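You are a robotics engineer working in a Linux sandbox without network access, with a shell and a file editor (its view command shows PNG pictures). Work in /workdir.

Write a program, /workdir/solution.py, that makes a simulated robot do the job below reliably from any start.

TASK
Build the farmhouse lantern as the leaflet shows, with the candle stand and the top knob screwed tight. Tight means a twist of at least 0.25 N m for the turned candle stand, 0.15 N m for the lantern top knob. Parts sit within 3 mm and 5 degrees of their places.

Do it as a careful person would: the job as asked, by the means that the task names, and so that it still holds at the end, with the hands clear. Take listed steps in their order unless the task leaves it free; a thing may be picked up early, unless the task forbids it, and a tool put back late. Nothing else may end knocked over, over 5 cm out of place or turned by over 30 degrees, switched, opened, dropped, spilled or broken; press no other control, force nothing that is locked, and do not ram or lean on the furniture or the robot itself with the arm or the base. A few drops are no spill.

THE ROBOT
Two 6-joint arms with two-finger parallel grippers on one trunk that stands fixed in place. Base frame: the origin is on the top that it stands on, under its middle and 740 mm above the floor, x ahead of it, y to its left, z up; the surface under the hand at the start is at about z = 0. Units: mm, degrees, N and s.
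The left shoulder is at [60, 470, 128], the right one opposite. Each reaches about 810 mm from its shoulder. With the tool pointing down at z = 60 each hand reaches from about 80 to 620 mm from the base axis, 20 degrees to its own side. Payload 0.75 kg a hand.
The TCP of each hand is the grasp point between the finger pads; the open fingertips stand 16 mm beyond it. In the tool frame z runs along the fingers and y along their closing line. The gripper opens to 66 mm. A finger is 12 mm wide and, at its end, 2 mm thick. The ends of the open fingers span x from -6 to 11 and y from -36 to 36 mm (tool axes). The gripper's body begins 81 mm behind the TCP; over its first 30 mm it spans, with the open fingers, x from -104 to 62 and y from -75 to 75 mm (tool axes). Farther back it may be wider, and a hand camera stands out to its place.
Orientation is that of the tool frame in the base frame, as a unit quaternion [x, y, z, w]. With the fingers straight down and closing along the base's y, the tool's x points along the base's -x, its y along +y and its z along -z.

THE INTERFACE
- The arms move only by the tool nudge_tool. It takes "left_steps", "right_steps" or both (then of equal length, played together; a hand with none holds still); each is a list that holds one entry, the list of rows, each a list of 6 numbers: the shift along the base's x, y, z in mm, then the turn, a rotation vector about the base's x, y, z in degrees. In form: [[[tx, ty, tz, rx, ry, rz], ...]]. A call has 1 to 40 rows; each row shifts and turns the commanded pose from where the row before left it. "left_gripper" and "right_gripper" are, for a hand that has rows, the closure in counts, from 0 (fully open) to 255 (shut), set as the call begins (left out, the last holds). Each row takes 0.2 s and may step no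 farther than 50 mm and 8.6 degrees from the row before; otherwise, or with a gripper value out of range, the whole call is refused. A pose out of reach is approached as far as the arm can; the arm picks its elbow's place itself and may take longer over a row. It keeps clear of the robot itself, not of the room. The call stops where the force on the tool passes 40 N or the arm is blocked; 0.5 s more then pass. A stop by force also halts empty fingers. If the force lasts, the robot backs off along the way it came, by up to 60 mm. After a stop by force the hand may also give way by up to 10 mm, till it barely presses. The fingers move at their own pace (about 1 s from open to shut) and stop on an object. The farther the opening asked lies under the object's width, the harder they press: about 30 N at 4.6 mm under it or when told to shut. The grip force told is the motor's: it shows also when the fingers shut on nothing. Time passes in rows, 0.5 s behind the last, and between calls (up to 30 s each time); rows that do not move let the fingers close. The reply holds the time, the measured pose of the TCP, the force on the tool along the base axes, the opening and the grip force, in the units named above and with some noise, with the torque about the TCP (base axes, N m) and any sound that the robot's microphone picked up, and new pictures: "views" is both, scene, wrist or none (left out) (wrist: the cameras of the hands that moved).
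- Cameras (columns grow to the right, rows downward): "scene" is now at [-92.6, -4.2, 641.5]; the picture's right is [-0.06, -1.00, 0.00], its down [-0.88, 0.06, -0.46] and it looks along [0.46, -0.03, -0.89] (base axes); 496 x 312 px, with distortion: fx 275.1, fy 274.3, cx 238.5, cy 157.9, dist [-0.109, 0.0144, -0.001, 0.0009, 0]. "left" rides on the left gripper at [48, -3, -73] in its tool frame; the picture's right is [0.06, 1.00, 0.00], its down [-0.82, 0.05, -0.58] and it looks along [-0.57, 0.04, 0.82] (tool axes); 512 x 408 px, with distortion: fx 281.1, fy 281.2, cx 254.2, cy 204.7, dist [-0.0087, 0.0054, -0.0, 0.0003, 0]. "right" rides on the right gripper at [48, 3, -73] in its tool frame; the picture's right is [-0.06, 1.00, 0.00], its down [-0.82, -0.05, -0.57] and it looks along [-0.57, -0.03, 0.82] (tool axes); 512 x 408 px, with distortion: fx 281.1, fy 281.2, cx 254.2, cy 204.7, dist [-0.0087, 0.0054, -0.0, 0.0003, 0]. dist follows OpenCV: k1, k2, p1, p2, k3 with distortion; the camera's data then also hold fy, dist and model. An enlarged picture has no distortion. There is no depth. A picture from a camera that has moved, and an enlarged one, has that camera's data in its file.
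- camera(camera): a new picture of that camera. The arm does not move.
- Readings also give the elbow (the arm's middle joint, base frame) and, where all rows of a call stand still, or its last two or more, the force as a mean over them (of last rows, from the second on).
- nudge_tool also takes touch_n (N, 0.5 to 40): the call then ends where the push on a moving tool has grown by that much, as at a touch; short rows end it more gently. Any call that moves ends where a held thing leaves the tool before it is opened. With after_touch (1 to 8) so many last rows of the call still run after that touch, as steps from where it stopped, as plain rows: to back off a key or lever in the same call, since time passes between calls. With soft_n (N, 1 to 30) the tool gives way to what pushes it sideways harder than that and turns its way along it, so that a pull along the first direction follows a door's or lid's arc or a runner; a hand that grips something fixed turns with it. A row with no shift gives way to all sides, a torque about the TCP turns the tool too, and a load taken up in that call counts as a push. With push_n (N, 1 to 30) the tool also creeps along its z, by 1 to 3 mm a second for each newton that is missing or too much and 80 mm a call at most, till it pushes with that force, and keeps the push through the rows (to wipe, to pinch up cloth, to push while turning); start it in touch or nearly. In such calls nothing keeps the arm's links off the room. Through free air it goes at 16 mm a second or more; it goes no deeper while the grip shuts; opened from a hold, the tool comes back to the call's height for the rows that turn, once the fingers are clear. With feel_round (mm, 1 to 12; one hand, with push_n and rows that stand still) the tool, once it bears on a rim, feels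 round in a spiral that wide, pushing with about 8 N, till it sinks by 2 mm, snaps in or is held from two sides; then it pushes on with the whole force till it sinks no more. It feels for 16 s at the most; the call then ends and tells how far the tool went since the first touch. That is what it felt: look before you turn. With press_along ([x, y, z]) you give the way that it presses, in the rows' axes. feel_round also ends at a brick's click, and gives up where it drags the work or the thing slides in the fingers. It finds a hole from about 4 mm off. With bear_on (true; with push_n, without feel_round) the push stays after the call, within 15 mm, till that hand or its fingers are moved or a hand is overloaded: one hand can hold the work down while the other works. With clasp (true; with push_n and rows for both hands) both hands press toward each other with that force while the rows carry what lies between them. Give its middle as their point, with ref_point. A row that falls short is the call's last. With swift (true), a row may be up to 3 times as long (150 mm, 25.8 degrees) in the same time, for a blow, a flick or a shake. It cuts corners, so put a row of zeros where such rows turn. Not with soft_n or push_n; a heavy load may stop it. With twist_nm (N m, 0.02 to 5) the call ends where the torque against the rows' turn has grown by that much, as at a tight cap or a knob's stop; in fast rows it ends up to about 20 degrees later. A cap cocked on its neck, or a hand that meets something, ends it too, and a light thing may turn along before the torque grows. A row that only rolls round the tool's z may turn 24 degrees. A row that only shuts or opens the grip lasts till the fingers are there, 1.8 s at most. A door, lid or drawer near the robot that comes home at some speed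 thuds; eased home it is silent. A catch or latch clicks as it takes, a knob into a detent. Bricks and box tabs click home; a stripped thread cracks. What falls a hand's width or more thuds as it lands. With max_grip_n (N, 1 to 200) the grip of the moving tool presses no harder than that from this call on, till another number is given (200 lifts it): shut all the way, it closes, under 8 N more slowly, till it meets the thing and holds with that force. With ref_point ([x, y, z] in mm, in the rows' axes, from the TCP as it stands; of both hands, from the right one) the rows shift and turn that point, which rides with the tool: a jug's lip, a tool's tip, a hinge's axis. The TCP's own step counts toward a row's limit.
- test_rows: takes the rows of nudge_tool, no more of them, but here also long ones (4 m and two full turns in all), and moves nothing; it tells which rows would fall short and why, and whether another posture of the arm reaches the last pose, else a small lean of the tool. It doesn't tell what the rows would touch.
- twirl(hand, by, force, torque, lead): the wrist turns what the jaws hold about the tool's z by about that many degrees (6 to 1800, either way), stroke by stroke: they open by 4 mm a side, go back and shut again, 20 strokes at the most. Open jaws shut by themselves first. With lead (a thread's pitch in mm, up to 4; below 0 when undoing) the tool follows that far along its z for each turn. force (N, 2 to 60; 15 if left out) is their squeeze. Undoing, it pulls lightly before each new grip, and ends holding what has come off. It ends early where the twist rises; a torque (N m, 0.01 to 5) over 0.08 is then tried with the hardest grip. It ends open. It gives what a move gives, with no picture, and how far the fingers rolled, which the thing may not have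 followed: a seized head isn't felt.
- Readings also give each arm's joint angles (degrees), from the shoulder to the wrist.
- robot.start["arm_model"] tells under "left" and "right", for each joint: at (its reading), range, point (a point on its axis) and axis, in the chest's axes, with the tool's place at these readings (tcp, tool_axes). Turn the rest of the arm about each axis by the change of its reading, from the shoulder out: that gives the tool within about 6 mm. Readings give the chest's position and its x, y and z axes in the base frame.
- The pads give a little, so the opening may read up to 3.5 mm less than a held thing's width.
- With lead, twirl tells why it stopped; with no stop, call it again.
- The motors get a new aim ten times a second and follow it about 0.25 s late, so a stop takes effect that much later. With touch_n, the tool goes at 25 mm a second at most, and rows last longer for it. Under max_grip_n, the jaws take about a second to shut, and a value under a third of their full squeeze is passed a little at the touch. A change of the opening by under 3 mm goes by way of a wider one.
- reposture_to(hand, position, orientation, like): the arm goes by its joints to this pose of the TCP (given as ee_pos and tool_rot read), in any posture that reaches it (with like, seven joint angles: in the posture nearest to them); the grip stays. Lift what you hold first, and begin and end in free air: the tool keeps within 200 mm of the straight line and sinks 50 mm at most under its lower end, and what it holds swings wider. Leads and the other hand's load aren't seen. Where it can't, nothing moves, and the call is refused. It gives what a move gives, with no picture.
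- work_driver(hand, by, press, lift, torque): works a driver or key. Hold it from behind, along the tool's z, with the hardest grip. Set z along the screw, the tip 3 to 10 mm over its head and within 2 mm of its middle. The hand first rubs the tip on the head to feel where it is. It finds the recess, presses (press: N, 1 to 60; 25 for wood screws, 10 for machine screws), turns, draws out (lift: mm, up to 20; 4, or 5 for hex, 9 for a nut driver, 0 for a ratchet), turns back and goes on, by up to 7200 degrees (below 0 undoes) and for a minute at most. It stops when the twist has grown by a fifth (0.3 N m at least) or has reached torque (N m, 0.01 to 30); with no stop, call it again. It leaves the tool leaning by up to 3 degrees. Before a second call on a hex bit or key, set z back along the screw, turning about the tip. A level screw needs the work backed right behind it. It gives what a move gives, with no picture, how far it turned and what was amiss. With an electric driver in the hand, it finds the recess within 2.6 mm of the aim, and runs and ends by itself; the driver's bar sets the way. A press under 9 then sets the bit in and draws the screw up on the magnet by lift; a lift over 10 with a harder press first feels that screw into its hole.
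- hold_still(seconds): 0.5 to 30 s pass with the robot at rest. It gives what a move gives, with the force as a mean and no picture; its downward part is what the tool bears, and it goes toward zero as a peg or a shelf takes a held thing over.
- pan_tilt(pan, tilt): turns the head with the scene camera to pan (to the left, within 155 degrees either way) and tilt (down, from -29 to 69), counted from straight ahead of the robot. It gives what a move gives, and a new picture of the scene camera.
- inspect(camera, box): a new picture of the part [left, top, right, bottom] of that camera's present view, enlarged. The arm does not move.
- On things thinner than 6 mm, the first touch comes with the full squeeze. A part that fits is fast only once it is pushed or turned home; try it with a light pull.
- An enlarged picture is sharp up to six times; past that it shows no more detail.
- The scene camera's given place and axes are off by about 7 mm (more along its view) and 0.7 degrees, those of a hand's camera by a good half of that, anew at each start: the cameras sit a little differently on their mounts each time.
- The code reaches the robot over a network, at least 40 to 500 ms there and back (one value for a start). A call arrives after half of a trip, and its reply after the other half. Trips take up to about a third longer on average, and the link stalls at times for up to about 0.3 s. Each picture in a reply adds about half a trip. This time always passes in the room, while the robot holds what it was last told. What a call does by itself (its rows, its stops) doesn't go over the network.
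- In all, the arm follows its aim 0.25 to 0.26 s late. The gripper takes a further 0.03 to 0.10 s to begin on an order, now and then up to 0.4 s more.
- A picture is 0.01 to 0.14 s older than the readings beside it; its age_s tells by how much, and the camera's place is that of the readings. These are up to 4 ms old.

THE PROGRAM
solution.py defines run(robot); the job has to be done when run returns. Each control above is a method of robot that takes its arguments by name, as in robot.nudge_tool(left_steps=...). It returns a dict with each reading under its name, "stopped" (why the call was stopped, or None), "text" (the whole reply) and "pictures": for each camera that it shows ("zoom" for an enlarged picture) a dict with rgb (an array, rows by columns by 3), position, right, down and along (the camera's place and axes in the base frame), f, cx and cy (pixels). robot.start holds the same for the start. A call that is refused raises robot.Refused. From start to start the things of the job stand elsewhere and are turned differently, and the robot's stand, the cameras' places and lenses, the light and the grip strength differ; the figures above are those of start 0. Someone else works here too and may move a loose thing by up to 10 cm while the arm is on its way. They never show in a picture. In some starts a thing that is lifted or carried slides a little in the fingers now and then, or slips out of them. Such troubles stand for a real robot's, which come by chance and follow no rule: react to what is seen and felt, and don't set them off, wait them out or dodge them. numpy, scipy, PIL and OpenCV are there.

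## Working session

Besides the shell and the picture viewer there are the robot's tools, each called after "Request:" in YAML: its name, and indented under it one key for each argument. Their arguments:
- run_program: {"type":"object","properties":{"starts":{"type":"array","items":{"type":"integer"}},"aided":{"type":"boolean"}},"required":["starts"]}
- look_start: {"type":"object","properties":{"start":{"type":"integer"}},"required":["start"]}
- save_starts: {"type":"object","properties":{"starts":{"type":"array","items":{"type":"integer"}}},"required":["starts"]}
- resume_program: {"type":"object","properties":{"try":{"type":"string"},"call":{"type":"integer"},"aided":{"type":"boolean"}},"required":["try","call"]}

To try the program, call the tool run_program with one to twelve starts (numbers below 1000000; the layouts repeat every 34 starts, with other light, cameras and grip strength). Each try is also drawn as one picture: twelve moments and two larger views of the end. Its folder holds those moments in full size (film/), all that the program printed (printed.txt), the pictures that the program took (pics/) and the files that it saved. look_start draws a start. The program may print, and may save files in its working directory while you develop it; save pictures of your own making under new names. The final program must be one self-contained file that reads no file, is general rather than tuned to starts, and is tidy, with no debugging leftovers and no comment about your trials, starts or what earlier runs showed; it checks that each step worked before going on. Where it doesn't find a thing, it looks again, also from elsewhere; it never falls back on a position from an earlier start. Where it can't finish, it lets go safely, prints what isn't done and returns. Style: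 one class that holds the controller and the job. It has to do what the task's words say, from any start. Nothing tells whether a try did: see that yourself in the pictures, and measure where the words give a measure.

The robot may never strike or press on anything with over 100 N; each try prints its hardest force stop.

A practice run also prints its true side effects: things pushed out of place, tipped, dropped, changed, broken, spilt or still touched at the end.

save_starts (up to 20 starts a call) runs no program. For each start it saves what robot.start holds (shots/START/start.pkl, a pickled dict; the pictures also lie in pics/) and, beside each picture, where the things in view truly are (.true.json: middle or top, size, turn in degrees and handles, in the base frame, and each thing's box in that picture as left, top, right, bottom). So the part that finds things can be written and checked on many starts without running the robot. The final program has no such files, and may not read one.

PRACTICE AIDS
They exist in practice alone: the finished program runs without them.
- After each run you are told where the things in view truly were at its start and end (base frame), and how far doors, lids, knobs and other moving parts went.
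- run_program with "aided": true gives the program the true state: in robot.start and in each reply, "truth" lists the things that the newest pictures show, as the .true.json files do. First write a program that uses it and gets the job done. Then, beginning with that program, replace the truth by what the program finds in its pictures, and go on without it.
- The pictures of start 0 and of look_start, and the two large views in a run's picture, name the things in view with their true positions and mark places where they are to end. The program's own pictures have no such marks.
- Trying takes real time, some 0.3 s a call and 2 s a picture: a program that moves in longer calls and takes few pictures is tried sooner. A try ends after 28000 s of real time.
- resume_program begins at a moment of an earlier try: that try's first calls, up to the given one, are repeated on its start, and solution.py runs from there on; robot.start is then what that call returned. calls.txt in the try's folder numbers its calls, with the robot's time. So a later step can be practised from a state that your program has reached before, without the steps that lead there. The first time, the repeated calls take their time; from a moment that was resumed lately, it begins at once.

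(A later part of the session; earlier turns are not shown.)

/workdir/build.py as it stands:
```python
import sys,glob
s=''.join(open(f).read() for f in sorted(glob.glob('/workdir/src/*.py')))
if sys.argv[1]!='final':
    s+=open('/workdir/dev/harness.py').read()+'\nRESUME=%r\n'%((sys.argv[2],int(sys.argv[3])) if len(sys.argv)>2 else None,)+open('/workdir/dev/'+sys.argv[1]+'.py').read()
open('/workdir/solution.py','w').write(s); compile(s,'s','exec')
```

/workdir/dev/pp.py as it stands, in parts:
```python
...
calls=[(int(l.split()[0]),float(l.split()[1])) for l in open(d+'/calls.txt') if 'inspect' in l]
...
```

```bash
cd /workdir; for d in runs/0[23]*_start*; do [ -f $d/trace.txt ] && { r=$(grep -E " (lower|wiggle) (left|right) bead" $d/trace.txt | sed -E 's/.* (lower|wiggle) (left|right) bead ([-0-9.]+).*-> ([-0-9.A-Za-z]+).*/\1:\3>\4/' | tr '\n' ' '); [ -n "$r" ] && echo "$d $r"; }; done
```

```text
runs/022_start9 lower:19>17.81 lower:-5.00>-2.68 
runs/026_start1 lower:19>19.02 lower:-5.00>1.32 
runs/026_start2 lower:19>25.22 wiggle:17>25.90 lower:19>15.30 lower:-5.00>2.52 wiggle:-7.00>2.70 
runs/026_start4 lower:19>32.20 wiggle:17>29.76 lower:19>26.95 wiggle:17>27.69 
runs/026_start6 lower:19>19.43 lower:-5.00>3.62 wiggle:-7.00>1.62 
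runs/026_start9 lower:19>32.18 wiggle:17>32.04 lower:19>33.15 wiggle:17>33.07 lower:19>32.23 wiggle:17>32.01 lower:19>31.78 wiggle:17>31.80 lower:19>32.05 wiggle:17>20.49 lower:-5.00>20.21 wiggle:-7.00>19.83 wiggle:-10.00>-5.90 
runs/027_start0 lower:24>23.81 lower:-5.00>1.55 
runs/027_start11 lower:24>24.03 lower:-5.00>0.65 
runs/027_start12 lower:24>23.24 lower:-5.00>18.08 wiggle:-7.00>0.16 
runs/027_start3 lower:24>23.91 lower:-5.00>0.71 wiggle:-10.00>-0.25 
runs/027_start5 lower:24>19.75 lower:-5.00>0.75 
runs/027_start6 lower:24>23.74 lower:-5.00>18.54 wiggle:-7.00>0.57 
runs/027_start9 lower:24>25.25 lower:-5.00>1.79 
runs/028_start10 lower:24>25.38 lower:-5.00>18.76 wiggle:-7.00>0.88 
runs/028_start13 lower:24>24.46 lower:-5.00>-0.28 
runs/028_start14 lower:24>24.32 lower:-5.00>0.45 
runs/028_start16 lower:24>24.26 lower:-5.00>0.05 
runs/028_start36 lower:24>25.26 lower:-5.00>2.27 wiggle:-7.00>2.33 wiggle:-10.00>0.60 wiggle:-10.00>0.62 
runs/028_start38 lower:24>23.95 lower:-5.00>2.53 wiggle:-7.00>0.90 
runs/028_start45 lower:24>31.59 wiggle:22>27.43 lower:-5.00>19.35 wiggle:-7.00>1.65 
runs/028_start7 lower:24>22.36 lower:-5.00>0.49 wiggle:-10.00>0.15 
runs/028_start8 lower:24>24.86 lower:-5.00>0.77 
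runs/029_start18 lower:24>23.65 lower:-5.00>1.10 
runs/029_start19 lower:24>31.73 wiggle:22>19.80 lower:-5.00>19.32 wiggle:-7.00>1.55 
runs/029_start21 lower:24>24.17 lower:-5.00>1.59 
runs/029_start22 lower:24>25.72 lower:-5.00>1.85 
runs/029_start49 lower:24>23.97 lower:-5.00>1.65 wiggle:-10.00>1.57 wiggle:-10.00>1.51 
runs/032_start25 lower:24>24.99 lower:-5.00>0.48 
runs/032_start26 lower:24>24.13 lower:-5.00>0.81 
runs/032_start27 lower:24>20.60 lower:-5.00>0.96 
runs/032_start28 lower:24>23.73 lower:-5.00>0.54 
runs/032_start29 lower:24>22.91 lower:-5.00>1.87 wiggle:-10.00>1.26 wiggle:-10.00>0.87 lower:-5.00>0.54 
runs/032_start30 lower:24>23.12 lower:-5.00>0.24 
runs/032_start31 lower:24>23.08 lower:-5.00>19.08 wiggle:-7.00>1.37 
runs/032_start32 lower:24>20.42 lower:-5.00>1.14 
runs/032_start33 lower:24>23.61 lower:-5.00>0.09 
```

```bash
cd /workdir; for i in $(seq 110); do pgrep -f toy2.py >/dev/null || break; sleep 5; done; tail -3 /tmp/toyb.txt /tmp/toyc.txt | cut -c1-250; for d in runs/901_start3 runs/902_start8; do grep -E 'MISHAP|TOY|Error' $d/trace.txt | sed -E 's/ +/ /g' | cut -c1-160; done
```

```text
 689 962s TOY bead sticks
 690 963s put right bead MISHAP the bead has met the tip of the rod and may have rolled in the fingers 
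 690 963s work_on bead MISHAP the bead has met the tip of the rod and may have rolled in the fingers 
 695 973s TOY set bead [450.5 -76.6 8.8] [450.5 -76.6 10. ] 0.0
 669 950s TOY set ring [216.8 -26.3 4. ] [216.8 -26.3 6.6] 0.0
 739 1036s TOY bead sticks
 740 1038s put left bead MISHAP the bead has met the tip of the rod and may have rolled in the fingers 
 740 1038s work_on bead MISHAP the bead has met the tip of the rod and may have rolled in the fingers 
 745 1047s TOY set bead [112.4 6.7 8.6] [112.4 6.7 10. ] 0.0tail: option used in invalid context -- 3
```

```bash
cd /workdir; for f in /tmp/toyb.txt /tmp/toyc.txt; do tail -n 3 $f | cut -c1-250; done; cmp solution.py /tmp/final_033.py && echo same
```

```text
missing in layout []
undone []
world: dish:in votive:in chimney:in rib:in rib:in rib:in rib:in block:in roof:in ring:in bead:in stand:in knob:in {'stand': np.float64(1500.0), 'knob': np.float64(2150.0)} t 1428 cpu 398
missing in layout []
undone []
world: dish:in votive:in chimney:in rib:in rib:in rib:in rib:in block:in roof:in ring:in bead:in stand:in knob:in {'stand': np.float64(1500.0), 'knob': np.float64(2150.0)} t 1574 cpu 415
same
```

```bash
cd /workdir; python3 build.py final && cp solution.py /tmp/final_034.py && awk '{ if (length($0)>m) m=length($0) } END {print m}' solution.py; for d in runs/02[6-9]_* runs/03[0-2]_*; do [ -f $d/trace.txt ] && echo "$d $(grep -o 'CHECKPOINT [a-z]* real [0-9]*s cpu [0-9]*s' $d/trace.txt | tail -n 1)"; done | grep -E "knob|bead"
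```

```text
130
runs/026_start1 CHECKPOINT knob real 2536s cpu 313s
runs/026_start2 CHECKPOINT knob real 2507s cpu 285s
runs/026_start6 CHECKPOINT bead real 2277s cpu 392s
runs/026_start9 CHECKPOINT bead real 1899s cpu 275s
runs/027_start0 CHECKPOINT knob real 2586s cpu 333s
runs/027_start11 CHECKPOINT knob real 2083s cpu 290s
runs/027_start12 CHECKPOINT knob real 2353s cpu 274s
runs/027_start3 CHECKPOINT knob real 2201s cpu 302s
runs/027_start5 CHECKPOINT knob real 2042s cpu 304s
runs/027_start6 CHECKPOINT knob real 2038s cpu 265s
runs/027_start9 CHECKPOINT knob real 1972s cpu 267s
runs/028_start10 CHECKPOINT knob real 2057s cpu 248s
runs/028_start13 CHECKPOINT knob real 2260s cpu 345s
runs/028_start14 CHECKPOINT knob real 2093s cpu 323s
runs/028_start16 CHECKPOINT knob real 2427s cpu 393s
runs/028_start36 CHECKPOINT knob real 2316s cpu 373s
runs/028_start38 CHECKPOINT knob real 1920s cpu 260s
runs/028_start45 CHECKPOINT knob real 2462s cpu 390s
runs/028_start7 CHECKPOINT knob real 2107s cpu 326s
runs/028_start8 CHECKPOINT knob real 2253s cpu 321s
runs/029_start18 CHECKPOINT knob real 2959s cpu 443s
runs/029_start19 CHECKPOINT bead real 2799s cpu 416s
runs/029_start21 CHECKPOINT knob real 2773s cpu 368s
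runs/029_start22 CHECKPOINT knob real 2990s cpu 474s
runs/029_start49 CHECKPOINT knob real 2939s cpu 400s
runs/032_start25 CHECKPOINT knob real 3175s cpu 372s
runs/032_start26 CHECKPOINT knob real 3152s cpu 391s
runs/032_start27 CHECKPOINT knob real 3027s cpu 368s
runs/032_start28 CHECKPOINT knob real 3192s cpu 407s
runs/032_start29 CHECKPOINT knob real 3570s cpu 460s
runs/032_start30 CHECKPOINT knob real 3590s cpu 465s
runs/032_start31 CHECKPOINT knob real 2934s cpu 358s
runs/032_start32 CHECKPOINT knob real 3006s cpu 370s
runs/032_start33 CHECKPOINT knob real 2752s cpu 340s
```

```bash
cd /workdir; cp /tmp/final_033.py solution.py; rm -rf /tmp/src_034; cp -r src /tmp/src_034; cp /tmp/src_033/*.py src/; ls runs/033_start102; for d in runs/033_start*; do [ -f $d/solution.py ] && cmp solution.py $d/solution.py && echo "$d same program"; done; head -n 5 runs/033_start110/calls.txt | cut -c1-220; for d in runs/033_start*; do echo "== $d: $(cat $d/printed.txt | tr '\n' ' ' | cut -c1-300)"; grep -i -E "thud|left the|leaves|slip|crack|blocked" $d/calls.txt | cut -c1-200 | head -n 6; done
```

```text
calls.txt
film
film.png
pics
printed.txt
solution.py
runs/033_start102 same program
runs/033_start103 same program
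runs/033_start104 same program
runs/033_start105 same program
runs/033_start106 same program
runs/033_start107 same program
runs/033_start108 same program
runs/033_start109 same program
runs/033_start110 same program
runs/033_start111 same program
1 5.7 s nudge_tool
2 7.0 s pan_tilt
3 7.3 s inspect
4 7.7 s inspect
5 8.0 s inspect
== runs/033_start102: 
== runs/033_start103: 
== runs/033_start104: Giving up: no hand can take the bead to its place. Not done: bead, knob. 
== runs/033_start105: 
== runs/033_start106: 
== runs/033_start107: 
== runs/033_start108: 
== runs/033_start109: 
== runs/033_start110: 
== runs/033_start111: 
```

```bash
cd /workdir; cat dev/pp.py; ls runs/033_start110/pics | head -n 8; ls runs/033_start110/pics | wc -l; python3 - <<'E'
import glob,itertools
for d in sorted(glob.glob('runs/033_start*')):
    L=[l.split() for l in open(d+'/calls.txt')]
    out=[]
    for k,g in itertools.groupby(L,key=lambda l:l[3]):
        g=list(g)
        if k=='inspect' and len(g)>=16: out.append((int(g[0][0]),g[0][1],len(g)))
    print(d,len(L),out)
E
```

```text
import sys,os,glob,cv2,numpy as np
d=sys.argv[1]; want=[int(x) for x in sys.argv[2:]]
calls=[(int(l.split()[0]),float(l.split()[1])) for l in open(d+'/calls.txt') if 'inspect' in l]
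pics=sorted(glob.glob(d+'/pics/*_zoom.png'),key=lambda f:int(os.path.basename(f).split('_')[0]))
assert len(pics)==len(calls),(len(pics),len(calls))
m={c:(p,t) for (c,t),p in zip(calls,pics)}
ims=[]
for n in want:
    im=cv2.resize(cv2.imread(m[n][0]),(340,250),interpolation=cv2.INTER_AREA); cv2.putText(im,'%d %ds'%(n,m[n][1]),(5,18),0,.55,(0,255,255),2); ims.append(im)
while len(ims)%4: ims.append(0*ims[0])
cv2.imwrite('/workdir/pics/m.png',np.vstack([np.hstack(ims[i:i+4]) for i in range(0,len(ims),4)]))
000_left.json
000_left.png
000_right.json
000_right.png
000_scene.json
000_scene.png
003_scene.json
003_scene.png
1258
runs/033_start102 1150 [(106, '217.9', 16), (268, '536.4', 16)]
runs/033_start103 1119 [(105, '229.2', 16), (256, '543.9', 16)]
runs/033_start104 1605 [(104, '200.9', 16), (238, '468.1', 16), (455, '767.9', 17), (593, '1004.1', 19)]
runs/033_start105 973 [(102, '207.3', 16), (228, '477.1', 16)]
runs/033_start106 944 [(105, '214.1', 16), (241, '489.0', 16)]
runs/033_start107 1040 [(115, '221.1', 16), (269, '512.3', 16)]
runs/033_start108 1191 [(105, '205.7', 16), (240, '472.9', 16), (655, '1132.8', 18)]
runs/033_start109 1017 [(162, '355.9', 16), (300, '666.5', 16), (478, '938.1', 16)]
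runs/033_start110 1228 [(106, '214.9', 16), (249, '517.7', 16), (510, '1002.5', 16), (690, '1426.7', 19)]
runs/033_start111 1086 [(106, '258.4', 16), (240, '576.0', 16), (579, '1254.2', 18)]
```

```bash
cd /workdir; grep -n "def resurvey" -A22 solution.py | cut -c1-140; python3 - <<'E'
import glob,itertools
for d in sorted(glob.glob('runs/033_start*')):
    if d.endswith('104'): continue
    L=[l.split() for l in open(d+'/calls.txt')]
    out=[]
    for k,g in itertools.groupby(L,key=lambda l:l[3]):
        g=list(g)
        if k=='inspect' and len(g)>=7: out.append('%s@%.0fs:%d'%(g[0][0],float(g[0][1]),len(g)))
    print(d[-3:],' '.join(out))
E
```

```text
1396:    def resurvey(self):
1397-        """Looks whether the loose parts still are where they were, and searches for those that are not."""
1398-        view = self.overview()[0]
1399-        for body in list(self.loose):
1400-            known = body.pose
1401-            if len(Outline(view, body, self.screens).points) > 0.7 * len(Outline(view, body).points):
1402-                outline = fit([(view, body)], {body: ON_TABLE}, reach=10, widths=(1.2, 0.6))[0]
1403-                if self.likeness(outline) < 0.6 * SURE[body.name] or np.linalg.norm(body.place - known[:3, 3]) > 6:
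1404-                    self.lose(body)
1405-                body.pose = known
1406-        self.find_loose(view, SEARCH_ORDER)
1407-
1408-    def close_views(self, place, radius, count):
1409-        """Yields views of what lies round a place, from the nearer of the hands that can look there."""
1410-        for arm in self.nearest_arms(place):
1411-            arm.bias = np.zeros(6)
1412-            postures = self.viewpoints(arm, place, (45, 60, 75), (radius + 110, radius + 150))
1413-            if len(postures):
1414-                break
1415-        for joints in varied(np.roll(postures, -self.random.integers(len(postures) // 3 + 1), axis=0), count):
1416-            self.travel(arm, joints, 66)
1417-            view = self.picture(arm.camera, place[None], 1.2 * radius)
1418-            view.camera = Node(arm.name, arm.camera.pose)
102 3@4s:12 57@159s:15 106@218s:16 159@282s:14 268@536s:16 319@597s:14 374@667s:13 419@731s:12 461@785s:11 480@811s:11 500@841s:11 520@879s:11 564@956s:10 583@1009s:10 604@1052s:7 616@1068s:13 636@1096s:10 681@1176s:9 743@1279s:8 788@1347s:7
103 3@7s:12 57@162s:15 105@229s:16 160@305s:14 256@544s:16 306@608s:14 358@675s:13 404@750s:12 450@818s:11 469@847s:9 488@889s:9 532@973s:10 551@1019s:10 569@1058s:8 611@1142s:9 650@1211s:8 691@1276s:7
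105 3@5s:12 55@148s:15 102@207s:16 154@279s:14 228@477s:16 277@541s:9 287@552s:14 344@646s:13 366@688s:11 414@762s:12 435@807s:12 481@878s:11 501@927s:11 545@999s:10 563@1045s:8 604@1119s:9 643@1184s:8 683@1247s:7
106 3@6s:12 58@156s:15 105@214s:16 158@280s:14 241@489s:16 292@557s:14 342@624s:13 388@687s:12 431@746s:11 451@787s:9 493@853s:10 512@892s:8 557@972s:9 601@1044s:8 648@1119s:7
107 3@6s:12 68@165s:15 115@221s:16 194@319s:14 269@512s:16 321@576s:14 375@647s:13 422@712s:12 444@743s:12 492@814s:11 512@847s:11 555@912s:10 575@949s:10 619@1025s:9 665@1100s:14 740@1214s:7
108 3@7s:12 57@153s:15 105@206s:16 160@272s:14 240@473s:16 288@530s:14 339@594s:13 383@657s:12 446@748s:11 466@789s:11 487@826s:11 532@899s:10 552@956s:10 571@994s:12 596@1045s:8 655@1133s:18 688@1170s:7 704@1215s:10 722@1261s:10 741@1308s:10 784@1377s:9 823@1435s:8 868@1505s:7
109 3@6s:12 56@161s:15 77@198s:13 113@278s:14 162@356s:16 216@436s:14 300@666s:16 350@741s:14 406@824s:13 478@938s:16 525@1010s:11 546@1080s:9 586@1152s:10 605@1196s:8 646@1275s:9 687@1356s:8 727@1426s:7
110 3@7s:12 56@145s:15 106@215s:16 165@297s:14 249@518s:16 300@589s:14 356@667s:13 411@759s:15 456@902s:10 502@988s:7 510@1002s:16 551@1130s:11 597@1213s:10 619@1262s:10 639@1319s:8 680@1405s:7 690@1427s:19 742@1501s:8 782@1571s:7 821@1662s:14
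111 3@8s:12 58@184s:15 106@258s:16 158@341s:14 240@576s:16 287@651s:14 335@747s:12 392@870s:13 440@961s:12 461@1011s:12 506@1099s:11 526@1144s:9 568@1232s:8 579@1254s:18 605@1301s:8 644@1389s:9 687@1482s:8 731@1570s:7
```

```bash
cd /workdir; cat > /tmp/pv.py <<'E'
import glob,os,cv2,numpy as np,json,sys
rows=[]
for s,c in ((108,655),(109,478),(110,510),(110,690),(111,579)):
    d=f'runs/033_start{s}'
    calls=[(int(l.split()[0]),float(l.split()[1])) for l in open(d+'/calls.txt') if 'inspect' in l]
    pics=sorted(glob.glob(d+'/pics/*_zoom.png'),key=lambda f:int(os.path.basename(f).split('_')[0]))
    prev=[(n,t,p) for (n,t),p in zip(calls,pics) if n<c][-6:]
    ims=[]
    for n,t,p in prev:
        im=cv2.resize(cv2.imread(p),(300,220),interpolation=cv2.INTER_AREA); cv2.putText(im,'%d: %d %ds'%(s,n,t),(5,18),0,.55,(0,255,255),2); ims.append(im)
    rows.append(np.hstack(ims))
cv2.imwrite('pics/m.png',np.vstack(rows))
E
python3 /tmp/pv.py
```

```text
(no output)
```

View /workdir/pics/m.png

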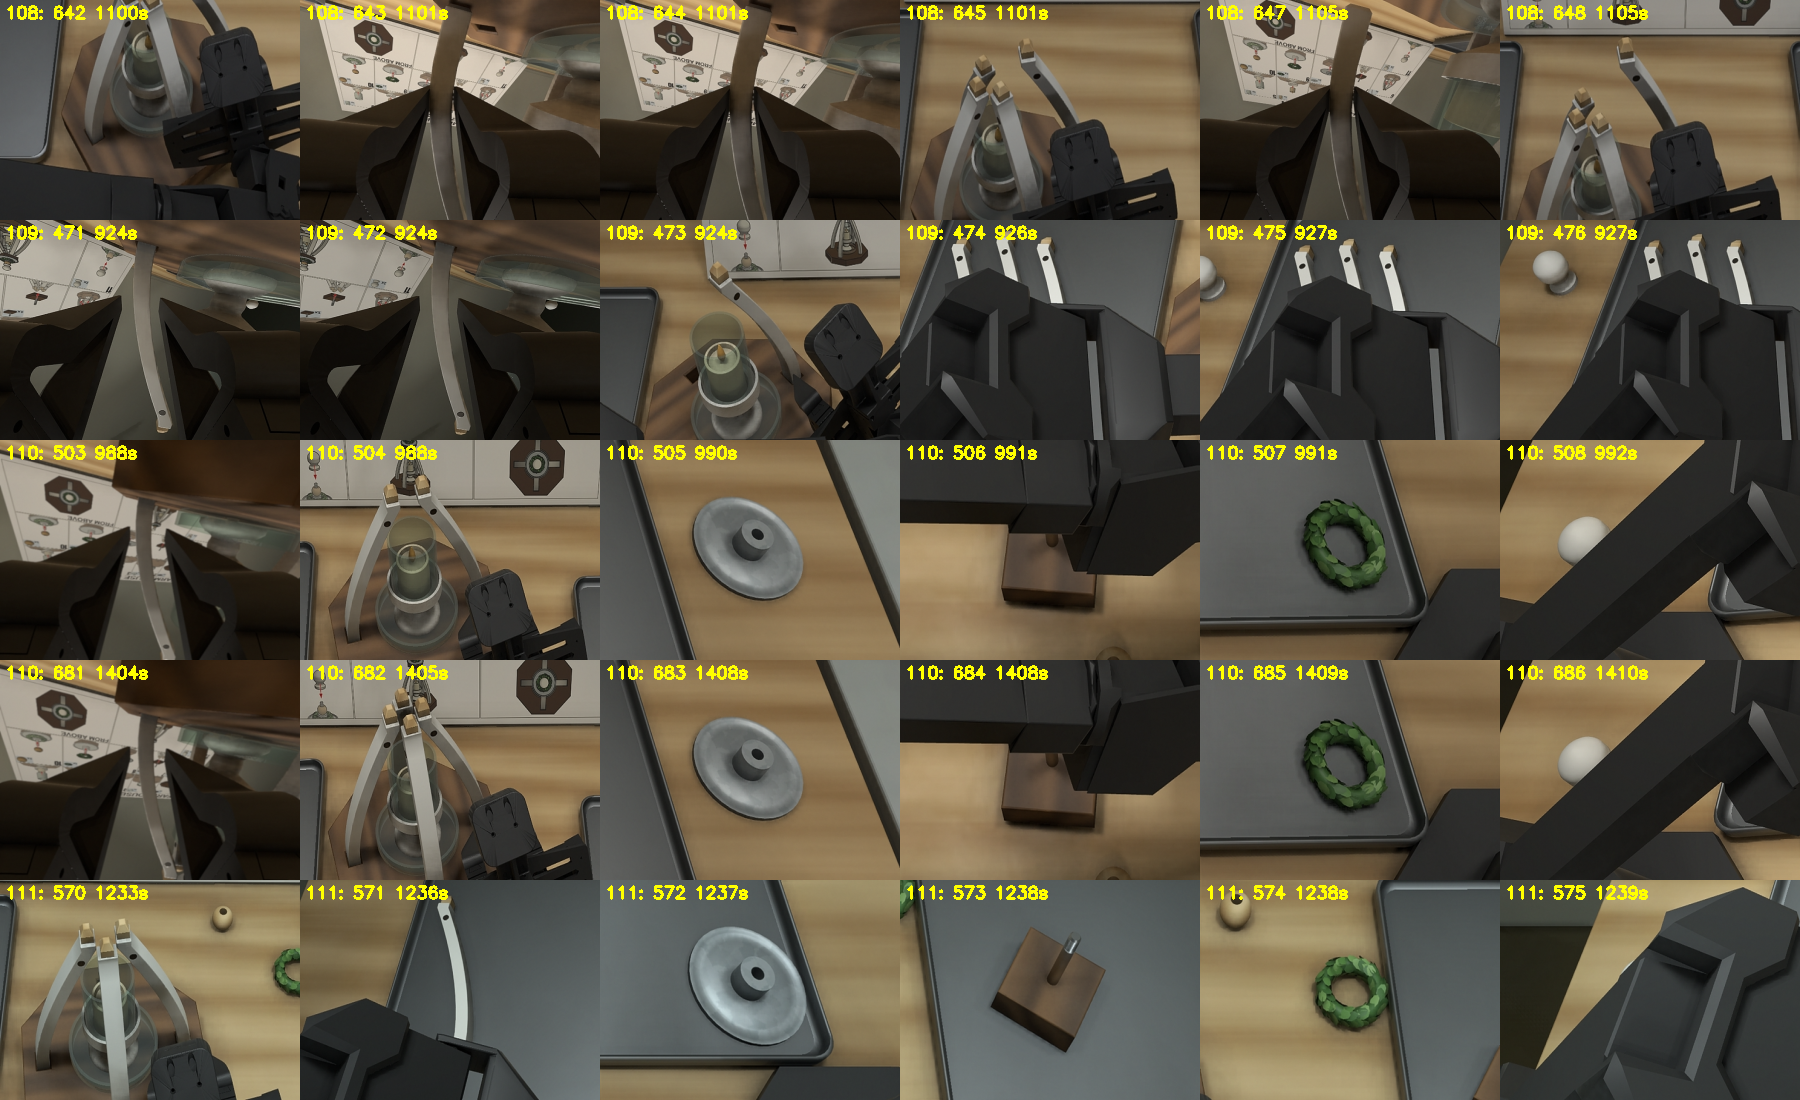

